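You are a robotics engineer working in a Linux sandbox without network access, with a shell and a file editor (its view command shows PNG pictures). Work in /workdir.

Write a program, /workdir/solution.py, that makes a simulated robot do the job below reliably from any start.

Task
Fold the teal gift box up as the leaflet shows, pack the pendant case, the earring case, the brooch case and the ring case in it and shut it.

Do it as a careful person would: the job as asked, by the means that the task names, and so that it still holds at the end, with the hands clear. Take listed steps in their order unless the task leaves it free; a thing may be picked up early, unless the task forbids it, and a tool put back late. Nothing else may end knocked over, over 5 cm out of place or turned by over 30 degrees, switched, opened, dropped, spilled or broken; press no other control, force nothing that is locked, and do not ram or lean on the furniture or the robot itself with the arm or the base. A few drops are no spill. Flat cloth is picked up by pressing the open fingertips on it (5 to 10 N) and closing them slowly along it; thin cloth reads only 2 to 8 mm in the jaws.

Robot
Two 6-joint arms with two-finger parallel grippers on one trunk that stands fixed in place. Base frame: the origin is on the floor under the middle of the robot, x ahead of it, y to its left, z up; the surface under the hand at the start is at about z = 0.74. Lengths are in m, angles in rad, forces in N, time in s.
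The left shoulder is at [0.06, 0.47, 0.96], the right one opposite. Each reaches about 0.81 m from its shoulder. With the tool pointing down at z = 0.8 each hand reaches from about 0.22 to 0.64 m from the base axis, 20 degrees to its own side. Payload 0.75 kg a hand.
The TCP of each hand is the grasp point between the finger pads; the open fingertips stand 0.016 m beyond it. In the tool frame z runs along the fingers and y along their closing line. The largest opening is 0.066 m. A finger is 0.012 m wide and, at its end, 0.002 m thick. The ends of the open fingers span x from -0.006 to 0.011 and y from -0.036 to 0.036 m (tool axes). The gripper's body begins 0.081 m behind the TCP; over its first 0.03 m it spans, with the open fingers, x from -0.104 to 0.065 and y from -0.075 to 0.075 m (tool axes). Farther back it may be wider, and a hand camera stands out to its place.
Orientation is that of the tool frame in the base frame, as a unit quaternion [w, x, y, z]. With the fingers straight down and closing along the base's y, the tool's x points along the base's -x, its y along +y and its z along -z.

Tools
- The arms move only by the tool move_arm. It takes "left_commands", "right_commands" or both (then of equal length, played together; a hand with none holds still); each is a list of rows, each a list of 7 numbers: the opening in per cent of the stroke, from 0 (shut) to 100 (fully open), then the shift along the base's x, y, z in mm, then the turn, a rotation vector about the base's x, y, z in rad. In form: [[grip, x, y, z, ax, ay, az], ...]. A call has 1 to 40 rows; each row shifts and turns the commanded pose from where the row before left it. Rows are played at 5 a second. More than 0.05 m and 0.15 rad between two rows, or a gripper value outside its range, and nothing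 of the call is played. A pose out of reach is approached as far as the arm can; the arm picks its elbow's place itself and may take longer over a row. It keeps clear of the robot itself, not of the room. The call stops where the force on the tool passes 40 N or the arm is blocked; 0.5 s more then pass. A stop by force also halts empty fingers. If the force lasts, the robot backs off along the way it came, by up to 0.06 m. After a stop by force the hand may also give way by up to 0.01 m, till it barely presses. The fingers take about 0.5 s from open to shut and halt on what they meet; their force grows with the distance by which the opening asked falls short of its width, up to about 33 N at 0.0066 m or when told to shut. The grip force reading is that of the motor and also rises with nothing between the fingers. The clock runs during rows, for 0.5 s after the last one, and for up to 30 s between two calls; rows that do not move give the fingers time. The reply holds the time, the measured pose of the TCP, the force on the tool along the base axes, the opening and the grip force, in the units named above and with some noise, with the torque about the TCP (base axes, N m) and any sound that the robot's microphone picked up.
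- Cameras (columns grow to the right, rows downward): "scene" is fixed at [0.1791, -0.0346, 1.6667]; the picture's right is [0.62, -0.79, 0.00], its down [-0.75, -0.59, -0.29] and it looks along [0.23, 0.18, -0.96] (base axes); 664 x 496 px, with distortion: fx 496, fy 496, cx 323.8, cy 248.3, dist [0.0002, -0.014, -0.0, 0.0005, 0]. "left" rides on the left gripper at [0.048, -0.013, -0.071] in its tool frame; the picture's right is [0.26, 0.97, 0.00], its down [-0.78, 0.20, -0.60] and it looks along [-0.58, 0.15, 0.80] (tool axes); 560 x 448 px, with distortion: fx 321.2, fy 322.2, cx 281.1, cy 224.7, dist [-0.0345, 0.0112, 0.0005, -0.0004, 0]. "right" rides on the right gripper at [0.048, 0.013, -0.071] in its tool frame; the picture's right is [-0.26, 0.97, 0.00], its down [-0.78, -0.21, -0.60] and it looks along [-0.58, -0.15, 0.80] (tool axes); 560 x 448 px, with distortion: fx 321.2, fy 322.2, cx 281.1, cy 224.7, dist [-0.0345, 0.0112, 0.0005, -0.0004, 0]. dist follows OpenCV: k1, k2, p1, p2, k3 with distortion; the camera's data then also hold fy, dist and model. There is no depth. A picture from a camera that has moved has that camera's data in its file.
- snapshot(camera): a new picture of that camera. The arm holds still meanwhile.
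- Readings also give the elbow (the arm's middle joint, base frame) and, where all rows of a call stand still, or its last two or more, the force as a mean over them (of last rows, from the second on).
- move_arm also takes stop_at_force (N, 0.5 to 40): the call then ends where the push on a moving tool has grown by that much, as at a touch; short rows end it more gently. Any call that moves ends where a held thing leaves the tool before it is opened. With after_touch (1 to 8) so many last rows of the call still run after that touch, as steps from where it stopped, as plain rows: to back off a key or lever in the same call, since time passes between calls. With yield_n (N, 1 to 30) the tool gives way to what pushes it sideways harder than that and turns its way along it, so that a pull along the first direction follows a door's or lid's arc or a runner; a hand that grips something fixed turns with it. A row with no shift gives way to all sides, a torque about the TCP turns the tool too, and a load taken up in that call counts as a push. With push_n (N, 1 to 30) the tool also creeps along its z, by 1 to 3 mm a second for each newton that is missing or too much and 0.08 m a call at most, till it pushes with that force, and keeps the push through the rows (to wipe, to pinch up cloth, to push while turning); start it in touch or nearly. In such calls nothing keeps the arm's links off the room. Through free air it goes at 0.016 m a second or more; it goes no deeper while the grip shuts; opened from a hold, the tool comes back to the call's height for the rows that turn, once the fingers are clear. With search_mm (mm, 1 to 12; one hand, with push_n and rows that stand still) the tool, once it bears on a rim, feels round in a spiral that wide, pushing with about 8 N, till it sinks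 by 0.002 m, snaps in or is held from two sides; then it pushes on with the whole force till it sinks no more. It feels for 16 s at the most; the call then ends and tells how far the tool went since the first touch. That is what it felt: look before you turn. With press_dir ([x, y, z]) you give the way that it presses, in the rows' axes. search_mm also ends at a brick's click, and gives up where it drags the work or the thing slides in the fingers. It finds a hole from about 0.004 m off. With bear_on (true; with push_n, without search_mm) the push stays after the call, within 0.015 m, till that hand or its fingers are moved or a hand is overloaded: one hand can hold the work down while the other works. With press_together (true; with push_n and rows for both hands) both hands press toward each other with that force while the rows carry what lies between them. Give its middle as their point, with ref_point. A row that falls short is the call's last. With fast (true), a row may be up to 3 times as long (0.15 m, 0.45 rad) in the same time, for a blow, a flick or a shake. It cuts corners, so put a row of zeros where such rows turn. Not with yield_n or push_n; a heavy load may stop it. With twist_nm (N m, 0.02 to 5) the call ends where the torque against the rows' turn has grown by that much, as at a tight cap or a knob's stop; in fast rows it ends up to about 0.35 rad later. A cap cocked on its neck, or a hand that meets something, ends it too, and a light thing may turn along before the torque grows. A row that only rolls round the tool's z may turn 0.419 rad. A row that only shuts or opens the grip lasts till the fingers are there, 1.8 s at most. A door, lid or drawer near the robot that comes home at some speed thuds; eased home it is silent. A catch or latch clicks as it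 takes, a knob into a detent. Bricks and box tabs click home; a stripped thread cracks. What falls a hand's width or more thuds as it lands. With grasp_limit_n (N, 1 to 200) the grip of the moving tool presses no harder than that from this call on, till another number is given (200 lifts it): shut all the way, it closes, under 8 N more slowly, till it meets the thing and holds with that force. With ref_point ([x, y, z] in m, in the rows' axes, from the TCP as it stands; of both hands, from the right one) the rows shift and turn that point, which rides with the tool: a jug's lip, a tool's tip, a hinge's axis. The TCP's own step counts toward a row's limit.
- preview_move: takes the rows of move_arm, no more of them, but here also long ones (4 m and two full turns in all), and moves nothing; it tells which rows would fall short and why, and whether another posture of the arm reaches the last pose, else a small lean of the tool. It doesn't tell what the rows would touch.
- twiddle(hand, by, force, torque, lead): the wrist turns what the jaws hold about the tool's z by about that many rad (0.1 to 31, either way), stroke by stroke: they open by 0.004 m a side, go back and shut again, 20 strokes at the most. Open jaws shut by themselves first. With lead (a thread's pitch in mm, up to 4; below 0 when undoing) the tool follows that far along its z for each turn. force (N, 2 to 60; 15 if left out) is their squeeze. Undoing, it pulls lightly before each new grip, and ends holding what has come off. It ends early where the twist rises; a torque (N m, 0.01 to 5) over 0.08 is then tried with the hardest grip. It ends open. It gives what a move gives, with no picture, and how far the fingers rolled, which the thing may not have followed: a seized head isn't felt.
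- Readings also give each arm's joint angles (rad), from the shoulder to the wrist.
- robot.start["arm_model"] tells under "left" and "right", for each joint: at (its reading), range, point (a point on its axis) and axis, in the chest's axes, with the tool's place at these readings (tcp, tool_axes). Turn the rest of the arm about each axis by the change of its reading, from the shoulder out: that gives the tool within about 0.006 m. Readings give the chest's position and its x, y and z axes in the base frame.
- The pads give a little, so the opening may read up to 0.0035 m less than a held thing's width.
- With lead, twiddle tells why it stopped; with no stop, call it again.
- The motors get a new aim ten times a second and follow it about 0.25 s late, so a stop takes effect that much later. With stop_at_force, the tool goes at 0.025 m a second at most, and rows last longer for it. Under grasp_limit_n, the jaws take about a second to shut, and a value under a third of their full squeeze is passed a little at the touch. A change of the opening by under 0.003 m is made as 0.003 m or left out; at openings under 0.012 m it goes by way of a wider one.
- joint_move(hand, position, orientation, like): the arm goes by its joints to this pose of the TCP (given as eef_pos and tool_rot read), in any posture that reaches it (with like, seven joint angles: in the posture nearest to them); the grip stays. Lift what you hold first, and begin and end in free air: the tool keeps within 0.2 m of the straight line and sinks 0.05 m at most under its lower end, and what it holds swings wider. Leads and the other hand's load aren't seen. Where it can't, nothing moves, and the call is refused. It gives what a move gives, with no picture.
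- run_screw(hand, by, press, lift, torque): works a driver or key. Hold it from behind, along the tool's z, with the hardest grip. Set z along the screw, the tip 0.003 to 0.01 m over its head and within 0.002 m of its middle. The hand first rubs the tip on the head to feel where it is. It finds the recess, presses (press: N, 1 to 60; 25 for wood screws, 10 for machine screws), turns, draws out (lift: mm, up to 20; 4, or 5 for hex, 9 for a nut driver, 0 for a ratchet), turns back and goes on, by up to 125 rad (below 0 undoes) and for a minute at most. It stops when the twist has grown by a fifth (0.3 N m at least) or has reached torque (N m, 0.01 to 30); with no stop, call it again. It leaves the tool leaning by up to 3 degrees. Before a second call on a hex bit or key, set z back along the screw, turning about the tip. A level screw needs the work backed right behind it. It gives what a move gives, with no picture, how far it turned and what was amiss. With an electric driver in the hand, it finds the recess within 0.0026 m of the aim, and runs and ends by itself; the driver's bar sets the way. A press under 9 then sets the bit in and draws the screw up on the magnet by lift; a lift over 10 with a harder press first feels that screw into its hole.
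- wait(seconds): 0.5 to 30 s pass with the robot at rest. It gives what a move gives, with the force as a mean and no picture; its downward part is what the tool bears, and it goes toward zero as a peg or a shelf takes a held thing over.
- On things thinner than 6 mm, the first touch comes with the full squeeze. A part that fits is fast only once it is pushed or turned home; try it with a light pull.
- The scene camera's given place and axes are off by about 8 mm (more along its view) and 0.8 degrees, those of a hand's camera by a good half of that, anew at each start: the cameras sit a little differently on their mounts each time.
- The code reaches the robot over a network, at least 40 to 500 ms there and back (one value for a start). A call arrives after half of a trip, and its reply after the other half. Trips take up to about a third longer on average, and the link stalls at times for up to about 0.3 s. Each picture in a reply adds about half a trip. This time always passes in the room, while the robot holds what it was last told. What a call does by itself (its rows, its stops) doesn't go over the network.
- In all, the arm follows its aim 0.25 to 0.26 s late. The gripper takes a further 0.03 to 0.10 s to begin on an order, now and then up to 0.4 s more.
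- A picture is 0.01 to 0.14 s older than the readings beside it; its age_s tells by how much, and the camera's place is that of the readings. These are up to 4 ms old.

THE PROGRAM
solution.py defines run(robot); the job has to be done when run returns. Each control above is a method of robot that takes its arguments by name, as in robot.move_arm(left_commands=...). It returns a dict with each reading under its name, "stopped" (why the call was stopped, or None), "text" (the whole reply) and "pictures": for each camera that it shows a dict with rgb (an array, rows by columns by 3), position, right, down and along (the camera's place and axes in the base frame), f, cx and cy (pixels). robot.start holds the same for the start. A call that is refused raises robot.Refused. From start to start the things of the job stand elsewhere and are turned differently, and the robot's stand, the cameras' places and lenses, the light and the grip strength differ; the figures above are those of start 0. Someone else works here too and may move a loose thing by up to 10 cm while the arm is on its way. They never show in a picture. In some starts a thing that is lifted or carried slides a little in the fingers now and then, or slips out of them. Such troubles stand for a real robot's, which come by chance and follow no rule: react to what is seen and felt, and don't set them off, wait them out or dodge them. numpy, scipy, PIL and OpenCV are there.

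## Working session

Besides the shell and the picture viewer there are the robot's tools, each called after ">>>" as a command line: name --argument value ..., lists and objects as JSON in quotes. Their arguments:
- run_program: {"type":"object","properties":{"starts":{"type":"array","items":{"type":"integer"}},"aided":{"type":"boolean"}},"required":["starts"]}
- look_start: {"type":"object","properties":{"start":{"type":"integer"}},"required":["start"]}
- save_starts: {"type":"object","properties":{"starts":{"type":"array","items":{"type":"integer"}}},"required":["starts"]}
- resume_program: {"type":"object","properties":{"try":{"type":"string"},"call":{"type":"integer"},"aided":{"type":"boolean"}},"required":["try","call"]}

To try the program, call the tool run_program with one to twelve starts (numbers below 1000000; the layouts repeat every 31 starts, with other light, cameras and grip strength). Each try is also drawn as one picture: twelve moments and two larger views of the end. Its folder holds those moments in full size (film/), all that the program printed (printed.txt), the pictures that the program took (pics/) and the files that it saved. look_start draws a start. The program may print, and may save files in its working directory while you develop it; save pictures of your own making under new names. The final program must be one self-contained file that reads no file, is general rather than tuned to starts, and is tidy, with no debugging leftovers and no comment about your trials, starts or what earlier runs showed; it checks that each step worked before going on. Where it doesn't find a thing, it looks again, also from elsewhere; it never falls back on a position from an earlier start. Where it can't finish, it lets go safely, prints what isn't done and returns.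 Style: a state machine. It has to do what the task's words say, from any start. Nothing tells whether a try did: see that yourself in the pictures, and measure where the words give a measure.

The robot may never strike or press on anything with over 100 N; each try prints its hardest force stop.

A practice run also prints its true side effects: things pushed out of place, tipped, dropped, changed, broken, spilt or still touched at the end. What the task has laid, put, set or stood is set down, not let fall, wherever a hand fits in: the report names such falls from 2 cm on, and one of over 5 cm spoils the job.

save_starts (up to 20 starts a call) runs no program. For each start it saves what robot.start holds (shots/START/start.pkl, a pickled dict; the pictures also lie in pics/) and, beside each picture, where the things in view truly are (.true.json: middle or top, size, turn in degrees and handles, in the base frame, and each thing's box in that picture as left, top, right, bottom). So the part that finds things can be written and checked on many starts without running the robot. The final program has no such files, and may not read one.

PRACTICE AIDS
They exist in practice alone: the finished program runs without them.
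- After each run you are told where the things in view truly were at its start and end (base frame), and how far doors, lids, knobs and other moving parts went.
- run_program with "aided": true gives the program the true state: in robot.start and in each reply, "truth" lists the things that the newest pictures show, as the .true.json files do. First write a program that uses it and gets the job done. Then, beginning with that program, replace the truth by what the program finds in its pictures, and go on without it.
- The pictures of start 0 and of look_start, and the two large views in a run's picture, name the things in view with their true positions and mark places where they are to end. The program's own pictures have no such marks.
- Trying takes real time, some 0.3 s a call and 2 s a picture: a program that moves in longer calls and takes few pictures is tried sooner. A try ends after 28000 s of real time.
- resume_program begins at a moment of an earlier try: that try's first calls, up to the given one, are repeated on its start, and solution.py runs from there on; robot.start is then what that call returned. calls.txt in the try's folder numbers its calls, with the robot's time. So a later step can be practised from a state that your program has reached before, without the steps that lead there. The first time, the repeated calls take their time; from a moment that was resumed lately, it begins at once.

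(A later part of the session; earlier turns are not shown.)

```bash
cd /workdir && cat src/b_vision.py; ./L 220 | tail -30
```

```text
# ---------------------------------------------------------------- pictures

class Picture:
    """A picture with the lens distortion taken out, and the arm's joints when it was taken."""

    def __init__(self, camera, data, joints, openings):
        self.camera, self.joints, self.openings = camera, joints, openings
        self.focal = np.array([data["f"], data.get("fy", data["f"])])
        self.centre = np.array([data["cx"], data["cy"]])
        axes = Rotation.from_matrix(np.array([data["right"], data["down"], data["along"]], float).T)
        self.given = frame(axes.as_matrix(), data["position"])
        lens = np.array([[self.focal[0], 0, self.centre[0]], [0, self.focal[1], self.centre[1]], [0, 0, 1]])
        self.height, self.width = data["rgb"].shape[:2]
        maps = cv2.initUndistortRectifyMap(lens, np.array(data.get("dist", np.zeros(5)), float), None, lens,
                                           (self.width, self.height), cv2.CV_32FC1)
        rgb = cv2.remap(np.asarray(data["rgb"], np.float32), *maps, cv2.INTER_LINEAR, borderMode=cv2.BORDER_REPLICATE)
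        self.rgb = cv2.GaussianBlur(rgb, (0, 0), 0.7)
        red, green, blue = np.moveaxis(self.rgb, 2, 0)
        self.teal = green - 1.1 * red - np.maximum(0, blue - 1.15 * green)
        self.is_teal = (green > 1.45 * red + 4) & (green > 0.78 * blue) & (blue > 0.6 * green)

    def pixels(self, pose, points):
        """Where points fall in the picture from this camera pose, and their depths."""
        local = carry(inverse(pose), points)
        return local[:, :2] / np.maximum(local[:, 2:], 1e-3) * self.focal + self.centre, local[:, 2]

    def rays(self, pose, pixels):
        """Directions through pixels, scaled to a depth of one."""
        return np.c_[(pixels - self.centre) / self.focal, np.ones(len(pixels))] @ pose[:3, :3].T

    def inside(self, pixels, margin=3):
        return ((pixels > margin) & (pixels < (self.width - 1 - margin, self.height - 1 - margin))).all(axis=1)

    def at(self, image, pixels):
        index = np.clip(np.round(pixels), 0, (self.width - 1, self.height - 1)).astype(int)
        return image[index[..., 1], index[..., 0]]

    def slopes(self, pose, points, across):
        """How far each point's pixel moves along `across` per metre that the point moves."""
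        local = carry(inverse(pose), points)
        weighed = across * self.focal / local[:, 2:]
        return np.c_[weighed, -(weighed * local[:, :2]).sum(axis=1) / local[:, 2]] @ pose[:3, :3].T

    def falling_edges(self, image, pixels, across, reach, least):
        """Where the image falls most steeply along `across`, near each pixel, and if it does at all."""
        steps = np.arange(-np.ceil(reach.max()) - 1.5, np.ceil(reach.max()) + 1.6, 0.5)
        spots = pixels[:, None] + steps[None, :, None] * across[:, None]
        profile = map_coordinates(image, [spots[..., 1], spots[..., 0]], order=1, mode="nearest")
        fall, steps = profile[:, :-4] - profile[:, 4:], steps[2:-2]
        peak = (fall[:, 1:-1] >= fall[:, :-2]) & (fall[:, 1:-1] > fall[:, 2:])
        off = abs(steps[1:-1]) / reach[:, None]
        merit = np.where(peak & (off <= 1), np.sqrt(np.maximum(fall[:, 1:-1], 0)) * (1 - 0.6 * off), 0)
        best, row = merit.argmax(axis=1) + 1, np.arange(len(pixels))
        before, top, after = fall[row, best - 1], fall[row, best], fall[row, best + 1]
        offset = steps[best] + 0.25 * np.clip((before - after) / np.minimum(before - 2 * top + after, -1e-3), -1, 1)
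        return offset, (merit.max(axis=1) > 0) & (top > least)


# ---------------------------------------------------------------- what is believed of the world

class Belief:
    """A joint estimate of the arms' and cameras' errors and of the box's place and creases."""

    MOUNT = np.array([0.003, 0.003, 0.007] + [0.006] * 3)
    SCENE = np.array([0.01] * 3 + [0.015] * 3)
    COARSE = 6                                 # pixels to one cell of a silhouette
    JITTER = np.array([0.0002] * 3 + [0.001] * 3)
    # Lines on a fingertip's outline: a point, a direction, a length and the way into the finger.
    TIP_LINES = [((1.0, -0.05, 16.0), (1, 0.006, 0), 6, (0, 0.7, -0.7)),
                 ((-1.48, 0.0, 14.0), (-0.346, 0.092, -1), 14, (0.7, 0.7, 0)),
                 ((9.26, 2.24, 14.0), (0.21, 0.41, -1), 14, (-0.7, -0.7, 0))]

    def __init__(self):
        self.chains = {side: Chain(side) for side in ("left", "right")}
        blocks = [("left", Chain.ERRORS), ("right", Chain.ERRORS), ("left camera", self.MOUNT),
                  ("right camera", self.MOUNT), ("scene camera", self.SCENE), ("jitter", self.JITTER),
                  ("place", [0.02, 0.02, 0.1]), ("lift", [1e-4, 3e-4, 3e-4]), ("creases", [1e-3] * len(CREASES))]
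        ends = np.cumsum([len(spread) for _, spread in blocks])
        self.part = {name: np.arange(end - len(spread), end) for (name, spread), end in zip(blocks, ends)}
        self.part.update({name: self.part["creases"][i:i + 1] for i, name in enumerate(CREASES)})
        self.mean = np.zeros(ends[-1])
        self.cov = np.diag(np.concatenate([spread for _, spread in blocks]) ** 2)

    def __getitem__(self, name):
        return self.mean[self.part[name]]

    def angle(self, name):
        return float(self[name][0])

    def spread(self, name):
        return np.sqrt(np.diag(self.cov)[self.part[name]])

    def guess(self, name, value, spread):
        """Forget what was known of one part."""
        index = self.part[name]
        self.cov[index, :] = self.cov[:, index] = 0
        self.mean[index], self.cov[index, index] = value, np.square(spread)

    def loosen(self, name, spread):
        self.cov[self.part[name], self.part[name]] += np.square(spread)

    def box(self):
        (x, y, yaw), (z, pitch, roll) = self["place"], self["lift"]
        return frame(turn([pitch, roll, 0]) @ turn(yaw * EZ), (x, y, TABLE_Z + z))

    def angles(self):
        return dict(zip(CREASES, self["creases"]))

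    def frames(self):
        return panel_frames(self.box(), self.angles())

    def tool(self, side, q):
        return self.chains[side].pose(q, self[side])

    def camera(self, picture):
        pose, side = picture.given, picture.camera
        error, jitter = self[side + " camera"], self["jitter"]
        if side != "scene":
            q = picture.joints[side]
            pose = self.tool(side, q) @ inverse(self.chains[side].pose(q)) @ pose
        return pose @ frame(turn(error[3:] + jitter[3:]), error[:3] + jitter[:3])

    def _twists(self, pose_of, names):
        """How a pose moves with each of these parts: rows of (shift at the origin, turn)."""
        twists, base = np.zeros((len(self.mean), 6)), inverse(pose_of())
        for i in np.concatenate([self.part[name] for name in names]):
            self.mean[i] += 1e-6
            step = (pose_of() @ base - np.eye(4)) / 1e-6
            self.mean[i] -= 1e-6
            twists[i] = (*step[:3, 3], step[2, 1], step[0, 2], step[1, 0])
        return twists

    def hidden_by_robot(self, picture, pose, margin):
        """The pixels that the hands, the arms and the platform may cover."""
        mask, hulls = np.zeros((picture.height, picture.width), np.uint8), [PLATFORM]
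        for side, q in picture.joints.items():
            tool, _, points = self.chains[side].links(q, self[side])
            hulls += [carry(tool, finger_hull(s, picture.openings[side])) for s in (1, -1)]
            if side != picture.camera:
                cube = block(-35, 35, -35, 35, -35, 35)
                hulls += [carry(tool, part) for part in PALM]
                hulls += [np.r_[points[i] + cube, points[i + 1] + cube] for i in (1, 2)]
        for hull in hulls:
            dense = hull[:, None, None] + np.linspace(0, 1, 9)[:, None] * (hull - hull[:, None])[:, :, None]
            pixels, depth = picture.pixels(pose, dense.reshape(-1, 3))
            pixels = pixels[(depth > 0.012) & (abs(pixels) < 9000).all(axis=1)]
            if len(pixels) > 2:
                cv2.fillConvexPoly(mask, cv2.convexHull(pixels.astype(np.int32)), 1)
        return cv2.dilate(mask, np.ones((2 * margin + 1,) * 2, np.uint8)) > 0

    def box_edges(self, picture, hidden):
        """The borders of teal that should show in a picture, and how they move with the estimate."""
        pose, frames = self.camera(picture), self.frames()
        points = np.concatenate([carry(frames[s.panel], s.points) for s in SOLIDS])
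        tangents = np.concatenate([s.tangents @ frames[s.panel][:3, :3].T for s in SOLIDS])
        owners = np.concatenate([[s.panel] * len(s.points) for s in SOLIDS])
        pixels, depth = picture.pixels(pose, points)
        keep = np.flatnonzero((depth > 0.02) & picture.inside(pixels) & ~picture.at(hidden, pixels))
        points, owners, pixels, depth = points[keep], owners[keep], pixels[keep], depth[keep]
        along = picture.pixels(pose, points + MM * tangents[keep])[0] - pixels + 1e-9
        across = unit(along[:, ::-1] * (1, -1))
        (near, behind), (far, ahead) = (cast(frames, pose[:3, 3], picture.rays(pose, pixels + s * across))
                                        for s in (-0.3, 0.3))
        nearest = np.minimum(near, far)
        keep = (behind != ahead) & (abs(nearest - depth) < 2.5 * MM)
        across[ahead] *= -1
        points, owners, pixels, across = points[keep], owners[keep], pixels[keep], across[keep]
        slopes = picture.slopes(pose, points, across)
        screws = np.c_[slopes, np.cross(points, slopes)]
        moving = ["jitter", picture.camera + " camera"] + [picture.camera] * (picture.camera != "scene")
        twists = self._twists(self.box, ["place", "lift"]) - self._twists(lambda: self.camera(picture), moving)
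        jacobian = screws @ twists.T
        for name in CREASES:
            hinge = frames[name]
            axis, pivot = hinge[:3, :3] @ PANELS[name].axis, carry(hinge, PANELS[name].pivot)
            borne = np.isin(owners, [other for other in CREASES if name in hinged_on(other)])
            jacobian[:, self.part[name][0]] = borne * (screws @ np.r_[np.cross(pivot, axis), axis])
        return pixels, across, jacobian, owners

    def tip_edges(self, picture):
        """The outline of the camera's own fingertips, in the form that box_edges gives."""
        side, pose = picture.camera, self.camera(picture)
        tool = self.tool(side, picture.joints[side])
        rows = []
        for s in (1, -1):
            flip, root = np.array([1, s, 1]), s * picture.openings[side] / 2 * EY
            for start, way, length, inward in self.TIP_LINES:
                for step in np.linspace(0, length, 8):
                    point = root + (start + step * unit(way)) * flip * MM
                    rows.append([point, point + unit(way) * flip * MM, point + np.array(inward) * flip * MM])
        points = carry(tool, rows)
        pixels, ahead, within = (picture.pixels(pose, points[:, i])[0] for i in range(3))
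        across = unit((ahead - pixels)[:, ::-1] * (1, -1))
        across *= np.sign(((within - pixels) * across).sum(axis=1))[:, None]
        slopes = picture.slopes(pose, points[:, 0], across)
        twists = self._twists(lambda: self.camera(picture), [side + " camera"])
        return pixels, across, -np.c_[slopes, np.cross(points[:, 0], slopes)] @ twists.T, np.full(len(pixels), "tips")

    def _fit(self, picture, image, edges, least, noise, rounds):
        """Pull the estimate onto the picture's edges. Returns owner and miss, in px, of each edge point."""
        prior, known = self.mean.copy(), np.linalg.inv(self.cov)
        doubt, information = self.cov, known
        for i in range(rounds):
            pixels, across, jacobian, owners = edges()
            if len(pixels) < 8:
                self.mean = prior
                return owners, np.full(len(owners), np.inf)
            sway = np.sqrt(np.einsum("ij,jk,ik->i", jacobian, self.cov, jacobian)) * 0.6 ** i
            sway = np.maximum(sway, np.sqrt(np.einsum("ij,jk,ik->i", jacobian, doubt, jacobian)))
            reach = np.clip(2.5 * sway + 2, 2.5, 35)
            offset, found = picture.falling_edges(image, pixels, across, reach, least)
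            step = np.zeros(len(prior))
            for softness in (0.6, 0.4, 0.25, 0.2):
                miss = (offset - jacobian @ step) / np.maximum(softness * reach, 0.6)
                weight = found / (1 + miss ** 2) ** 1.5 / (noise * np.maximum(1, reach / 6)) ** 2
                information = known + jacobian.T @ (jacobian * weight[:, None])
                step = np.linalg.solve(information, jacobian.T @ (weight * offset) + known @ (prior - self.mean))
            self.mean = self.mean + step
            doubt = np.linalg.inv(information)
        self.cov = (doubt + doubt.T) / 2
        return owners, np.where(found, abs(offset - jacobian @ step), np.inf)

    def fit_tips(self, picture):
        """Learn from the fingertips how the hand's camera sits. Returns the share of them found."""
        self.guess("jitter", 0, self.JITTER)
        light = picture.rgb.max(axis=2)
        finger = np.percentile(light[picture.height // 2:], 20)
        light = 40 * np.log(np.minimum(light, 2.5 * finger + 25) + 10)
        _, miss = self._fit(picture, light, lambda: self.tip_edges(picture), 4, 1.0, 8)
        return np.mean(miss < 1.2)

    def fit_box(self, picture, rounds=8):
        """Learn from the box's edges. Returns for each panel how many edge points fit and were due."""
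        self.guess("jitter", 0, self.JITTER)
        hidden = self.hidden_by_robot(picture, self.camera(picture), 7)
        level = np.median(picture.teal[picture.is_teal]) if picture.is_teal.any() else 30
        owners, miss = self._fit(picture, picture.teal, lambda: self.box_edges(picture, hidden), 0.12 * level, 0.9,
                                 rounds)
        return {name: (int((miss[owners == name] < 1.3).sum()), int((owners == name).sum())) for name in PANELS}

    def outline_score(self, looks, place, angles):
        """How well the blank's silhouette covers the teal of some pictures and nothing else."""
        frames = panel_frames(placed(place), angles)
        corners = np.concatenate([carry(frames[s.panel], s.vertices[len(s.corners):]) for s in SOLIDS])
        score = 0.0
        for picture, pose, evidence in looks:
            pixels = np.clip(picture.pixels(pose, corners)[0], -4000, 4000) * (16 / self.COARSE) - 7
            mask = np.zeros(evidence.shape, np.uint8)
            for polygon in np.split(pixels.astype(np.int32), OUTLINE_ENDS):
                cv2.fillConvexPoly(mask, polygon, 1, shift=4)
            score += cv2.mean(evidence, mask)[0] * cv2.countNonZero(mask)
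        return score

    def search(self, pictures, reach, creases=()):
        """Find a box that is too far from the estimate for its edges to be told apart."""
        looks = []
        for picture in pictures:
            pose = self.camera(picture)
            evidence = np.where(picture.is_teal, 1.0, -1.0) * ~self.hidden_by_robot(picture, pose, 4)
            looks.append((picture, pose, cv2.resize(evidence, None, fx=1 / self.COARSE, fy=1 / self.COARSE,
                                                    interpolation=cv2.INTER_AREA)))

        def score(state):
            return self.outline_score(looks, state[:3], {**self.angles(), **dict(zip(creases, state[3:]))})

        now = np.r_[self["place"], [self.angle(name) for name in creases]]
        steps = np.r_[0.025, 0.025, 15 * DEG, [20 * DEG] * len(creases)]
        counts = np.round(np.array([reach[0], reach[0], reach[1]]) / steps[:3]).astype(int)
        grid = [now + steps * np.r_[cell, np.zeros(len(creases))] for cell in product(*(range(-n, n + 1) for n in counts))]
        ends = []
        for state in sorted(grid, key=score)[-3:]:
            best = score(state)
            for size in (1, 0.5, 0.25, 0.12):
                for _ in range(8):
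                    value, trial = max(((score(state + move), tuple(state + move))
                                        for move in np.r_[np.diag(steps), -np.diag(steps)] * size))
                    if value <= best:
                        break
                    best, state = value, np.array(trial)
            ends.append((best, tuple(state)))
        state = max(ends)[1]
        self.guess("place", state[:3], [0.006, 0.006, 0.04])
        for name, angle in zip(creases, state[3:]):
            self.guess(name, angle, 6 * DEG)

    def try_fit(self, picture, least=0.7):
        """Fit the box's edges, but learn nothing from a picture that does not agree. Returns the counts or None."""
        mean, cov = self.mean.copy(), self.cov.copy()
        counts = self.fit_box(picture)
        good, due = np.sum(list(counts.values()), axis=0)
        if good >= max(25, least * due):
            return counts
        self.mean, self.cov = mean, cov
        return None

    def touched(self, side, q, point, height):
        """Learn that a point of the tool frame was at this height."""
        twists = self._twists(lambda: self.tool(side, q), [side])
        spot = carry(self.tool(side, q), point)
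        row = twists @ np.r_[EZ, np.cross(spot, EZ)]
        gain = self.cov @ row / (row @ self.cov @ row + (0.4 * MM) ** 2)
        self.mean = self.mean + gain * (height - spot[2])
        self.cov = self.cov - np.outer(gain, row @ self.cov)


def find_blank(belief, pictures):
    """The flat blank's place (x, y, yaw) from the teal in some pictures, and how well it fits (0 to 1)."""
    cell = 5 * MM
    xs, ys = np.meshgrid(np.arange(-0.1, 0.95, cell), np.arange(-0.5, 0.8, cell))
    ground = np.c_[xs.ravel(), ys.ravel(), np.full(xs.size, TABLE_Z + CARD)]
    votes, looks = np.zeros(xs.size), np.zeros(xs.size)
    for picture in pictures:
        pose = belief.camera(picture)
        pixels, depth = picture.pixels(pose, ground)
        teal = picture.at(picture.is_teal, pixels)
        dark = picture.at(picture.rgb.max(axis=2), pixels) < 0.45 * np.percentile(picture.rgb.max(axis=2), 75)
        seen = (depth > 0.05) & picture.inside(pixels) & (teal | ~dark)
        seen &= ~picture.at(belief.hidden_by_robot(picture, pose, 4), pixels)
        votes += seen * np.where(teal, 1.0, -1.0)
        looks += seen
    evidence = (votes / np.maximum(looks, 1)).reshape(xs.shape).astype(np.float32)
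    half, best = 58, (-np.inf, None)
    for yaw in np.arange(0, 360, 3) * DEG:
        shape = np.zeros((2 * half + 1,) * 2, np.uint8)
        for solid in SOLIDS:
            corners = solid.corners @ turn(yaw * EZ)[:2, :2].T / cell + half
            cv2.fillConvexPoly(shape, np.round(corners * 16).astype(np.int32), 1, shift=4)
        template = 2.0 * shape - cv2.dilate(shape, np.ones((5, 5), np.uint8))
        match = cv2.matchTemplate(evidence, template.astype(np.float32), cv2.TM_CCORR) / abs(template).sum()
        row, column = np.unravel_index(match.argmax(), match.shape)
        if match[row, column] > best[0]:
            best = match[row, column], np.array([xs[0, column + half], ys[row + half, 0], wrap(yaw)])
    return best[1], best[0]
383 pinch l tip [-82.3 168.8  15.8] miss [-0.4 -1.2 -0.2] F [ 4.  -0.9  0.7] w 2.2 g 17.2 | box 334 -4 742 y-45 t0 LB 81 RB 81 fr 89 top 81 bk -0 lid -1 Lw 97 Rw 90? flap 46
384 up l tip [-81.9  55.2 103.4] miss [-0.   4.5 -1.2] F [-10.9   6.1   1.3] w 3.4 g 9.7 | box 334 -4 743 y-45 t1 LB 88 RB 81? fr 89 top 81 bk 80 lid 6 Lw 98 Rw 90? flap 46
386 back l tip [-83.1 135.   78.9] miss [-1.2 -1.  -0.5] F [ 7.  -1.6 -1. ] w 25.8 g 0.1 | box 335 -4 742 y-45 t1 LB 82 RB 82 fr 89 top 81 bk 32 lid 0 Lw 90 Rw 90? flap 46
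388  look l 30/33 335 -7 y-45.9 | box 335 -4 742 y-45 t1 Ls 88? Rs 89 LF 90? RF 90? LB 82 RB 82 fr 89 top 81 in 98 bk 32 Lw 90 Rw 90? flap 46
391  look s 188/207 338 -6 y-45.5 | box 334 -6 741 y-45 t0 Ls 88? Rs 89 LF 90? RF 90? LB 82 RB 82? fr 89? top 81 in 98? bk 31? Lw 90 Rw 90? flap 46
== checkpoint back call 391
plan 6.8s ('left', [0.0, 0.524, 0.0, 1.0], array([ 30. , -72.5,  56.9]), 4, array([397.8,  -6.1,  -5.5]))
393  look l 42/59 337 -5 y-45.6 | box 334 -6 741 y-45 t0 Ls 88 Rs 89 LF 90? RF 90? LB 82 RB 82 fr 89 top 81 in 98? bk 31 Lw 90 Rw 90? flap 46?
399  look l 51/53 395 -11 y-5.7 | box 397 -9 741 y-5 t0 Ls 88 Rs 88 LF 90? RF 90? LB 81 RB 81 fr 89 top 81 in 98? bk 30 Lw 90 Rw 90? flap 46?
402 hold r tip [ 30.2 -59.4  47.1] miss [ 0.2 -0.2 -0.1] F [-0.7 -0.9 21.1] w 0.0 g 25.1 | box 397 -8 742 y-5 t0 LB 81 RB 81 fr 89 top 81 bk 30 lid -0? Lw 90? Rw 90? flap 46?
404 to 48 l tip [-0.  10.4 95.8] miss [-0.   1.9 -0.7] F [-4.3  5.5  2.1] w 0.0 g 25.0 | box 396 -9 743 y-5 t2 LB 90 RB 90 fr 90 top 81 bk 91 lid 46 Lw 90 Rw 90 flap 46
406 left l tip [-0.9  7.5 95.2] miss [-0.9 -1.1 -1.3] F [-3.   2.1  2.2] w 0.0 g 25.3 | box 395 -15 741 y-5 t0 LB 90 RB 90 fr 89 top 80 bk 91 lid 45 Lw 90 Rw 90 flap 46
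407 to 70 l tip [-1.2 -7.6 71. ] miss [-1.2 -0.2 -0.7] F [-3.9  3.8  2.6] w 0.0 g 25.4 | box 395 -15 741 y-5 t0 LB 90 RB 90 fr 89 top 80 bk 91 lid 66 Lw 90 Rw 90 flap 46
== checkpoint k70 call 407
408 tuck r tip [ 31.1 -79.6  69.4] miss [ 1.1 -5.6 -3.6] F [-3.3 -7.4  1.8] w 0.0 g 25.5 | box 395 -15 741 y-5 t0 LB 90 RB 90 fr 89 top 80 bk 91 lid 67 Lw 90 Rw 90 flap 51
409 tuck r tip [ 33.5 -72.4  61.6] miss [ 3.5 -8.4 -7.4] F [ -3.  -12.8  -1.6] w 0.0 g 24.5 | box 397 -15 741 y-4 t0 LB 90 RB 90 fr 89 top 80 bk 90 lid 67 Lw 90 Rw 90 flap 69
410 tuck r tip [ 33.5 -62.4  55.3] miss [ 3.5 -9.4 -9.7] F [ -0.6 -11.9  -4.9] w 0.0 g 24.9 | box 397 -15 741 y-4 t0 LB 90 RB 90 fr 89 top 80 bk 91 lid 66 Lw 90 Rw 90 flap 92
411 to 73 l tip [ 1.  -8.5 71.1] miss [1.  0.8 4.6] F [-3.9  6.6 10. ] w 0.0 g 25.2 | box 397 -16 741 y-4 t0 LB 90 RB 90 fr 89 top 80 bk 91 lid 66 Lw 90 Rw 90 flap 104
411 tuck r tip [ 33.5 -57.7  52.8] miss [ 3.5 -4.7 -4.2] F [ 0.1 -7.6 -2.6] w 0.0 g 25.0 | box 397 -16 741 y-4 t0 LB 90 RB 90 fr 89 top 80 bk 91 lid 66 Lw 90 Rw 90 flap 104
412 to 77 l tip [ 1.  -9.8 69.1] miss [1. 1. 8.] F [-5.8  8.9 13.5] w 0.0 g 24.9 | box 397 -17 741 y-4 t0 LB 90 RB 90 fr 89 top 80 bk 91 lid 68 Lw 90 Rw 90 flap 106
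412 tuck r tip [ 33.  -57.8  49.1] miss [ 3.  -3.8 -3.4] F [ 4.6 -2.7 -3.9] w 0.0 g 25.3 | box 397 -17 741 y-4 t0 LB 90 RB 90 fr 89 top 80 bk 91 lid 68 Lw 90 Rw 90 flap 106
413 to 81 l tip [  1.3 -11.2  68.8] miss [ 1.3  0.8 13.1] F [-8.7 11.4 16.7] w 0.0 g 25.6 | box 397 -18 741 y-5 t0 LB 90 RB 90 fr 89 top 80 bk 91 lid 68 Lw 90 Rw 90 flap 106
413 tuck r tip [ 32.9 -59.3  48.8] miss [ 2.9 -3.3 -3.7] F [10.8  1.5 -4.7] w 0.0 g 24.5 | box 397 -18 741 y-5 t0 LB 90 RB 90 fr 89 top 80 bk 91 lid 68 Lw 90 Rw 90 flap 106
414 left l tip [ -1.  -11.6  53.8] miss [-1.   0.4 -1.9] F [-0.3  1.2  2.8] w 0.0 g 25.2 | box 395 -18 741 y-6 t0 LB 89 RB 89 fr 89 top 80 bk 88 lid 83 Lw 90 Rw 90 flap 49
415 90 l tip [ -1.2 -13.2  47.3] miss [-1.2  0.   4.1] F [-4.1  4.2 11.4] w 0.0 g 24.8 | box 395 -17 741 y-6 t0 LB 91 RB 91 fr 89 top 80 bk 91 lid 86 Lw 90 Rw 90 flap 32
416 press l tip [ -0.6 -13.7  46.2] miss [-0.6 -0.5  3. ] F [-1.4  1.5 14.4] w 0.0 g 24.9 | box 396 -17 741 y-6 t0 LB 91? RB 91 fr 89 top 80 bk 91 lid 86 Lw 90 Rw 90 flap 21
== checkpoint shut call 416
417 up l tip [  1.2 -15.3  55.9] miss [ 1.2 -2.1  2.7] F [ 3.8 -4.2 -2. ] w 0.0 g 24.5 | box 397 -21 741 y-6 t0 LB 90 RB 90 fr 89 top 80 bk 89 lid 80 Lw 90 Rw 90 flap 36
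418 up l tip [ -1.8 -13.   80.8] miss [-1.8  0.1 -2.4] F [-0.1  0.4 -3.7] w 0.0 g 25.0 | box 393 -34 741 y-5 t0 LB 89 RB 89 fr 89 top 80 bk 81 lid 66 Lw 90 Rw 90 flap 36
420 later l tip [  1.2 -15.   89.8] miss [ 1.2 -1.9  6.6] F [ 0.8 -1.3 -1.8] w 0.0 g 24.9 | box 392 -51 741 y-5 t0 LB 88? RB 88 fr 89 top 80 bk 74 lid 62 Lw 90 Rw 90 flap 36
```

```bash
cd /workdir && ls v | head -80; ls runs/047_start14 runs/044_start14 | head -60; python3 - <<'E'
import json
t=json.load(open('shots/14/pics/000_scene.true.json')) if __import__('os').path.exists('shots/14/pics/000_scene.true.json') else None
print(t if t is None else json.dumps(t)[:5000])
E
ls shots/14 shots/14/pics
```

```text
a.png
cal.pkl
k.png
m.png
m0.png
m1.png
m12.png
m24.png
rooms.png
top.png
runs/044_start14:
calls.pkl
calls.txt
ck_k70.pkl
ck_shut.pkl
film
film.png
log.txt
o397.png
o403.png
pics
printed.txt
s_flap.png
s_k70.png
s_shut.png
solution.py

runs/047_start14:
calls.pkl
calls.txt
ck_back.pkl
ck_flap.pkl
ck_k70.pkl
ck_shut.pkl
film
film.png
log.txt
o340.png
o345.png
o347.png
o353.png
o358.png
o368.png
o371.png
o377.png
o381.png
o388.png
o391.png
o393.png
o399.png
pics
printed.txt
s_end.png
solution.py
{"time_s": 0.0, "things": [{"name": "teal gift box", "centre": [0.374, 0.113, 0.741], "size": [0.173, 0.133, 0.003], "yaw": -55.0, "tilt": 0, "foot_top_z": [0.74, 0.743], "box": [198, 311, 325, 356]}, {"name": "pendant case", "centre": [0.412, -0.235, 0.752], "size": [0.054, 0.04, 0.017], "yaw": 6.0, "tilt": 0, "foot_top_z": [0.744, 0.761], "box": [489, 373, 536, 417]}, {"name": "teal gift box inside", "top": [0.376, 0.114, 0.743], "size": [0.146, 0.096], "yaw": -55.0}, {"name": "earring case", "centre": [0.494, -0.232, 0.752], "size": [0.046, 0.036, 0.017], "yaw": -4.0, "tilt": 0, "foot_top_z": [0.744, 0.761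], "box": [512, 347, 554, 382]}, {"name": "brooch case", "centre": [0.409, -0.155, 0.752], "size": [0.05, 0.036, 0.017], "yaw": -1.0, "tilt": 0, "foot_top_z": [0.744, 0.761], "box": [425, 355, 470, 393]}, {"name": "ring case", "centre": [0.491, -0.152, 0.752], "size": [0.036, 0.036, 0.017], "yaw": 10.0, "tilt": 0, "foot_top_z": [0.744, 0.761], "box": [456, 332, 489, 361]}, {"name": "order tray", "centre": [0.451, -0.193, 0.744], "size": [0.18, 0.18, 0.009], "yaw": 2.0, "tilt": 0, "foot_top_z": [0.74, 0.749], "box": [395, 327, 581, 439]}, {"name": "polishing cloth", "centre": [0.458, -0.447, 0.756], "corners": [[0.584, -0.447, 0.746], [0.495, -0.322, 0.741], [0.345, -0.414, 0.755], [0.368, -0.5, 0.744]], "top_z": 0.798, "own_corners": [[0.374, -0.413, 0.741], [0.354, -0.495, 0.742], [0.524, -0.445, 0.741], [0.495, -0.322, 0.741]], "lies_open": 0.32, "box": [607, 363, 666, 478]}, {"name": "teal gift box front wall", "centre": [0.303, 0.063, 0.741], "moves": "turns", "axis": [-0.57, 0.82, 0.0], "pivot": [0.32, 0.075, 0.741], "now": -0.0, "shut_open": [90.0, 0.0], "box": [222, 355, 325, 373]}, {"name": "teal gift box wall top", "centre": [0.284, 0.05, 0.741], "moves": "turns", "axis": [-0.57, 0.82, 0.0], "pivot": [0.287, 0.052, 0.741], "now": -0.0, "shut_open": [90.0, 0.0], "box": [260, 371, 321, 374]}, {"name": "teal gift box inner wall", "centre": [0.265, 0.037, 0.741], "handles": [[0.256, 0.03, 0.741]], "moves": "turns", "axis": [-0.57, 0.82, 0.0], "pivot": [0.281, 0.048, 0.741], "now": 0.0, "shut_open": [90.0, 0.0], "box": [268, 374, 321, 393]}, {"name": "teal gift box left front ear", "centre": [0.241, 0.15, 0.741], "handles": [[0.23, 0.132, 0.741]], "moves": "turns", "axis": [-0.57, 0.82, 0.0], "pivot": [0.261, 0.165, 0.741], "now": -0.0, "shut_open": [90.0, 0.0]}, {"name":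 "teal gift box left side", "centre": [0.313, 0.2, 0.741], "moves": "turns", "axis": [0.82, 0.57, 0.0], "pivot": [0.325, 0.184, 0.741], "now": 0.0, "shut_open": [90.0, 0.0], "box": [174, 312, 212, 345]}, {"name": "teal gift box right front ear", "centre": [0.363, -0.025, 0.741], "handles": [[0.345, -0.032, 0.741]], "moves": "turns", "axis": [-0.57, 0.82, 0.0], "pivot": [0.384, -0.011, 0.741], "now": -0.0, "shut_open": [90.0, 0.0], "box": [326, 355, 353, 378]}, {"name": "teal gift box right side", "centre": [0.435, 0.026, 0.741], "moves": "turns", "axis": [-0.82, -0.57, 0.0], "pivot": [0.424, 0.042, 0.741], "now": 0.0, "shut_open": [90.0, 0.0], "box": [324, 313, 354, 356]}, {"name": "teal gift box back wall", "centre": [0.445, 0.163, 0.741], "moves": "turns", "axis": [0.57, -0.82, 0.0], "pivot": [0.429, 0.151, 0.741], "now": -0.0, "shut_open": [90.0, 0.0], "box": [213, 300, 325, 312]}]}
shots/14:
pics
start.pkl

shots/14/pics:
000_left.json
000_left.png
000_left.true.json
000_right.json
000_right.png
000_right.true.json
000_scene.json
000_scene.png
000_scene.true.json
```

```bash
cd /workdir && for d in runs/044_start14 runs/045_start14 runs/046_start14; do echo $d; tail -22 $d/log.txt | cut -c1-210; done; ls runs/044_start14/film
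```

```text
runs/044_start14
(array([ 0. , -0.1,  0. ]), 0.6981317007977318, -1.5707963267948966, 0.0)
406 hold r tip [ 32.4 -59.3  47.6] miss [ 2.4 -0.1  0.4] F [-0.7 -1.3 22.4] w 0.0 g 25.1 | box 431 64 742 y-5 t0 LB 82 RB 82 fr 89 top 81 bk 34 lid 0? Lw 90? Rw 90? flap 85?
408 to 50 l tip [-2.5  5.2 91.7] miss [-2.5 -1.5 -2.7] F [-6.1  5.3  2. ] w 0.0 g 24.8 | box 431 64 743 y-5 t1 LB 90 RB 90 fr 91 top 81 bk 91 lid 51 Lw 90 Rw 90 flap 85
410 left l tip [-1.8  4.3 91.6] miss [-1.8 -2.4 -2.8] F [-3.1  3.6  1.8] w 0.0 g 24.6 | box 431 61 741 y-5 t0 LB 90 RB 90 fr 89 top 81 bk 91 lid 50 Lw 90 Rw 90 flap 85
411 to 70 l tip [-1.8 -9.9 67.9] miss [-1.8 -2.1 -2.5] F [-4.9  3.1  4.2] w 0.0 g 25.1 | box 432 61 741 y-5 t0 LB 90? RB 90 fr 89 top 81 bk 91 lid 71 Lw 90 Rw 90 flap 85
== checkpoint k70 call 411
413 tuck r tip [ 32.6 -66.7  57.1] miss [ 2.6 -2.7 -2.9] F [-4.2 -7.1  1.5] w 0.0 g 25.3 | box 432 60 741 y-5 t0 LB 90? RB 90? fr 89 top 81 bk 91 lid 71 Lw 90 Rw 90 flap 86
414 tuck r tip [ 33.5 -61.4  56.7] miss [ 3.5 -3.4 -3.3] F [-4.6 -6.9  2.5] w 0.0 g 25.6 | box 432 60 741 y-5 t0 LB 90? RB 90? fr 89 top 81 bk 91 lid 71 Lw 90 Rw 90 flap 98
415 tuck r tip [ 34.5 -55.9  55.7] miss [ 4.5 -3.9 -4.3] F [-5.8 -7.   1.1] w 0.0 g 25.3 | box 432 60 741 y-5 t0 LB 90? RB 90? fr 89 top 81 bk 91 lid 71 Lw 90 Rw 90 flap 111
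416 to 74 l tip [ -0.1 -10.7  62.8] miss [-0.1 -1.  -2.3] F [-3.6  3.5  2.7] w 0.0 g 24.7 | box 433 62 741 y-4 t0 LB 90? RB 90? fr 89 top 81 bk 90 lid 75 Lw 90 Rw 90 flap 111
416 tuck r tip [ 35.  -55.1  51.9] miss [ 5.  -3.1 -2.1] F [-3.1 -5.2  2.2] w 0.0 g 25.5 | box 433 62 741 y-4 t0 LB 90? RB 90? fr 89 top 81 bk 90 lid 75 Lw 90 Rw 90 flap 111
417 to 77 l tip [  0.3 -11.1  60.9] miss [ 0.3 -0.3 -0.2] F [-2.9  2.7  3.5] w 0.0 g 25.3 | box 433 62 741 y-4 t0 LB 90? RB 90? fr 90 top 81 bk 90 lid 76 Lw 90 Rw 90 flap 113
417 tuck r tip [ 35.  -54.2  51.4] miss [ 5.  -1.2 -1.1] F [3.3 0.3 7.1] w 0.0 g 25.8 | box 433 62 741 y-4 t0 LB 90? RB 90? fr 90 top 81 bk 90 lid 76 Lw 90 Rw 90 flap 113
418 to 80 l tip [  0.4 -10.9  55.4] miss [ 0.4  0.8 -1.7] F [-4.6  4.   4. ] w 0.0 g 24.7 | box 433 62 741 y-4 t0 LB 90? RB 90? fr 89 top 81 bk 89 lid 82 Lw 90 Rw 90 flap 111
418 tuck r tip [ 34.6 -55.9  51.3] miss [ 4.6 -0.9 -1.2] F [ 4.8  2.7 -2. ] w 0.0 g 25.3 | box 433 62 741 y-4 t0 LB 90? RB 90? fr 89 top 81 bk 89 lid 82 Lw 90 Rw 90 flap 111
420 left l tip [  0.2 -12.5  53.8] miss [ 0.2 -0.8 -3.3] F [-4.8  4.5  1.4] w 0.0 g 24.5 | box 433 62 741 y-4 t0 LB 90? RB 90? fr 89 top 81 bk 90 lid 83 Lw 90 Rw 90 flap 95
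421 85 l tip [ -0.1 -12.9  49. ] miss [-0.1 -0.1 -1.1] F [-4.4  4.   3.7] w 0.0 g 25.3 | box 433 61 741 y-4 t0 LB 90? RB 90? fr 89 top 81 bk 90 lid 86 Lw 90 Rw 90 flap 93
422 90 l tip [  0.5 -14.6  43.7] miss [ 0.5 -1.4  0.5] F [-3.   3.3  4. ] w 0.0 g 25.1 | box 433 60 741 y-4 t0 LB 90? RB 90? fr 89 top 81 bk 90 lid 90 Lw 90 Rw 90 flap 90
423 press l tip [ -0.  -14.6  39.5] miss [-0.  -1.4 -3.7] F [-2.2  2.5  9.3] w 0.0 g 24.5 | box 433 61 741 y-4 t0 LB 90? RB 90? fr 89 top 81 bk 91 lid 92 Lw 90 Rw 90 flap 88
== checkpoint shut call 423
425 up l tip [  0.5 -16.2  49.5] miss [ 0.5 -3.   1.3] F [ 0.1 -0.2 -3.6] w 0.0 g 25.4 | box 433 58 741 y-4 t0 LB 90? RB 90? fr 89 top 81 bk 86 lid 90 Lw 90 Rw 90 flap 89
426 up l tip [ -1.6 -16.7  78. ] miss [-1.6 -3.5 -0.2] F [-0.7  0.6 -2.4] w 0.0 g 24.8 | box 431 49 741 y-4 t0 LB 90? RB 89 fr 89 top 81 bk 83 lid 71 Lw 90 Rw 90 flap 85
runs/045_start14
425 up l tip [  1.1 -17.5  50.8] miss [ 1.1 -4.3  2.6] F [ 5.6 -3.3 -3. ] w 0.0 g 24.9 | box 433 56 741 y-4 t0 bk 86 lid 88 Lw 90 Rw 90 flap 89
1000.5
426 up l tip [  1.5 -18.1  58. ] miss [ 1.5 -4.9  2.8] F [ 3.  -2.1 -2.8] w 0.0 g 25.2 | box 434 55 741 y-4 t0 bk 86 lid 84 Lw 90 Rw 90 flap 90
427 press l tip [ -1.5 -15.8  39. ] miss [-1.5 -2.6 -4.2] F [ 5.9 -4.4  9.7] w 0.0 g 25.0 | box 431 60 741 y-4 t0 bk 87 lid 96 Lw 90 Rw 89 flap 85
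431 up l tip [ -0.2 -17.4  49.8] miss [-0.2 -4.2  1.6] F [ 2.9 -2.4 -1.8] w 0.0 g 25.6 | box 431 59 741 y-4 t0 bk 86 lid 89 Lw 90 Rw 89 flap 89
1097.7
432 up l tip [ -1.8 -16.5  55.1] miss [-1.8 -3.3 -0.1] F [-0.7 -0.2 -3.3] w 0.0 g 25.1 | box 431 59 741 y-4 t0 bk 86 lid 86 Lw 90 Rw 89 flap 90
433 press l tip [ -2.4 -16.4  39.1] miss [-2.4 -3.2 -4.2] F [ 0.5 -1.8 13.1] w 0.0 g 24.3 | box 429 62 741 y-4 t0 bk 87 lid 96 Lw 90 Rw 89 flap 85
440 up l tip [ -0.7 -17.2  52.2] miss [-0.7 -4.   4. ] F [ 3.8 -2.5 -2.8] w 0.0 g 25.0 | box 430 62 741 y-4 t0 bk 86 lid 88 Lw 90 Rw 89 flap 89
1287.0
441 up l tip [ -1.8 -16.4  56.2] miss [-1.8 -3.2  1. ] F [-0.2  0.4 -3. ] w 0.0 g 25.2 | box 430 62 741 y-4 t0 bk 86 lid 88 Lw 90 Rw 89 flap 89
442 press l tip [ -2.2 -16.1  38.7] miss [-2.2 -2.9 -4.5] F [ 3.2 -1.4 12.6] w 0.0 g 24.9 | box 430 63 741 y-4 t0 bk 87 lid 96 Lw 90 Rw 89 flap 85
443 up l tip [ -1.6 -17.7  74.7] miss [-1.6 -4.5  1.5] F [ 1.1  0.  -2.8] w 0.0 g 25.1 | box 429 57 741 y-4 t0 bk 84 lid 75 Lw 90 Rw 89 flap 85
444 up l tip [ -0.9  83.3 103.4] miss [-0.9 -3.5  0.2] F [ 6.2 -2.  -1.1] w 0.0 g 24.1 | box 429 58 741 y-4 t0 bk 53 lid 59 Lw 90 Rw 89 flap 85
runs/046_start14
399  look l 98/140 box 390 33 y2.9 Ls 88~0 Rs 88~3 LF 90~3 RF 90~3 LB 82~0 RB 82~3 fr 92~0 top 82~3 in 99~3 bk 31~3 Lw 90~3 Rw 90~3 flap 9~3 | box 390 37 741 y3 t0 Ls 88 Rs 88? LF 90 RF 90? LB 82 RB 82 fr 89 to
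402 hold r tip [  0.4 -60.2  46.8] miss [ 0.4 -1.  -0.4] F [ 1.5 -0.2 19.9] w 0.0 g 24.6 | box 390 37 742 y3 t0 LB 82 RB 82 fr 89 top 81 bk 32 lid -0? Lw 90? Rw 90? flap 9
404 to 48 l tip [-3.   6.4 90.8] miss [-3.  -2.2 -5.7] F [-3.7  4.1  1.3] w 0.0 g 25.1 | box 390 37 742 y3 t0 LB 81 RB 81 fr 89 top 81 bk 24 lid -2 Lw 90? Rw 90? flap 9?
406 left l tip [-2.1  4.4 90.5] miss [-2.1 -4.1 -6. ] F [-2.4  3.8  1.6] w 0.0 g 25.3 | box 390 37 741 y3 t0 LB 81 RB 81 fr 89 top 81 bk 25 lid -2 Lw 90? Rw 90? flap 9?
407 to 70 l tip [ -2.6 -10.7  63.6] miss [-2.6 -3.4 -8.1] F [-3.   4.2  0.8] w 0.0 g 25.2 | box 390 37 741 y3 t0 LB 81 RB 81 fr 89 top 81 bk 25 lid -2 Lw 90? Rw 90? flap 9?
== checkpoint k70 call 407
408 tuck r tip [ -0.9 -76.7  72.2] miss [-0.9 -2.7 -0.8] F [-4.1 -4.1  1.5] w 0.0 g 24.4 | box 390 37 741 y3 t0 LB 81 RB 81 fr 89 top 81 bk 25 lid -2 Lw 90? Rw 90? flap 9?
409 tuck r tip [ -1.8 -63.4  68.9] miss [-1.8  0.6 -0.1] F [-4.8 -5.1  2.3] w 0.0 g 24.5 | box 390 37 741 y3 t0 LB 81 RB 81 fr 89 top 81 bk 25 lid -2 Lw 90? Rw 90? flap 9?
410 tuck r tip [ -3.9 -49.6  67.5] miss [-3.9  3.4  2.5] F [-4.  -3.5  2.1] w 0.0 g 25.2 | box 390 37 741 y3 t0 LB 81 RB 81 fr 89 top 81 bk 25 lid -2 Lw 90? Rw 90? flap 9?
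411 to 73 l tip [ -3.  -13.8  59.7] miss [-3.  -4.5 -6.8] F [-0.8  0.7  2.2] w 0.0 g 24.7 | box 390 37 741 y3 t0 LB 81 RB 81 fr 89 top 81 bk 25 lid -2 Lw 90? Rw 90? flap 9?
411 tuck r tip [ -3.7 -49.3  59.3] miss [-3.8  3.7  2.3] F [-2.4 -3.7  2.7] w 0.0 g 24.9 | box 390 37 741 y3 t0 LB 81 RB 81 fr 89 top 81 bk 25 lid -2 Lw 90? Rw 90? flap 9?
412 to 77 l tip [ -3.1 -13.8  52.1] miss [-3.1 -3.  -9. ] F [-1.4  2.4  1.3] w 0.0 g 25.1 | box 390 37 741 y3 t0 LB 81 RB 81 fr 89 top 81 bk 25 lid -2 Lw 90? Rw 90? flap 9?
412 tuck r tip [ -3.3 -48.6  57.4] miss [-3.3  5.4  4.9] F [0.9 0.7 2. ] w 0.0 g 24.9 | box 390 37 741 y3 t0 LB 81 RB 81 fr 89 top 81 bk 25 lid -2 Lw 90? Rw 90? flap 9?
413 to 81 l tip [ -3.1 -13.4  46.3] miss [-3.1 -1.4 -9.4] F [-3.6  3.4  2.2] w 0.0 g 25.1 | box 390 37 741 y3 t0 LB 81 RB 81 fr 89 top 81 bk 25 lid -2 Lw 90? Rw 90? flap 9?
413 tuck r tip [ -7.2 -51.   53.6] miss [-7.2  5.   1.1] F [ 4.4  4.9 -2.3] w 0.0 g 25.1 | box 390 37 741 y3 t0 LB 81 RB 81 fr 89 top 81 bk 25 lid -2 Lw 90? Rw 90? flap 9?
414 left l tip [ -3.2 -13.7  46.2] miss [-3.2 -1.7 -9.5] F [-2.9  3.7  0.9] w 0.0 g 25.2 | box 390 37 741 y3 t0 LB 81 RB 81 fr 89 top 81 bk 25 lid -2? Lw 90? Rw 90? flap 9?
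415 90 l tip [ -4.7 -11.2  30.3] miss [ -4.7   2.  -12.9] F [-2.3  3.4  2.3] w 0.0 g 25.3 | box 390 37 741 y3 t0 LB 81 RB 81 fr 89 top 81 bk 25 lid -2 Lw 90? Rw 90? flap 9?
416 press l tip [ -6.2 -11.2  24.8] miss [ -6.2   2.  -18.4] F [-1.7  1.   0.7] w 0.0 g 25.5 | box 390 37 741 y3 t0 LB 81 RB 81 fr 89 top 81 bk 25 lid -2 Lw 90? Rw 90? flap 9?
== checkpoint shut call 416
417 up l tip [ -2.1 -17.7  54.7] miss [-2.1 -4.5  1.5] F [ 1.8 -1.  -3.6] w 0.0 g 25.3 | box 390 37 741 y3 t0 LB 81 RB 81 fr 89 top 81 bk 25 lid -2? Lw 90? Rw 90? flap 9?
418 up l tip [ -2.6 -16.4  82.6] miss [-2.6 -3.2 -0.6] F [-1.1  0.4 -3.5] w 0.0 g 25.3 | box 390 37 741 y3 t0 LB 81 RB 81 fr 89 top 81 bk 25 lid -2? Lw 90? Rw 90? flap 9?
420 later l tip [ -0.5 -18.7  90.3] miss [-0.5 -5.5  7.1] F [ 2.  -0.9 -2.1] w 0.0 g 24.9 | box 390 37 741 y3 t0 LB 81 RB 81 fr 89 top 81 bk 25 lid -2? Lw 90? Rw 90? flap 9?
00_913s.png
01_913s.png
02_913s.png
03_913s.png
04_913s.png
05_913s.png
06_962s.png
07_962s.png
08_962s.png
09_962s.png
10_971s.png
11_971s.png
```

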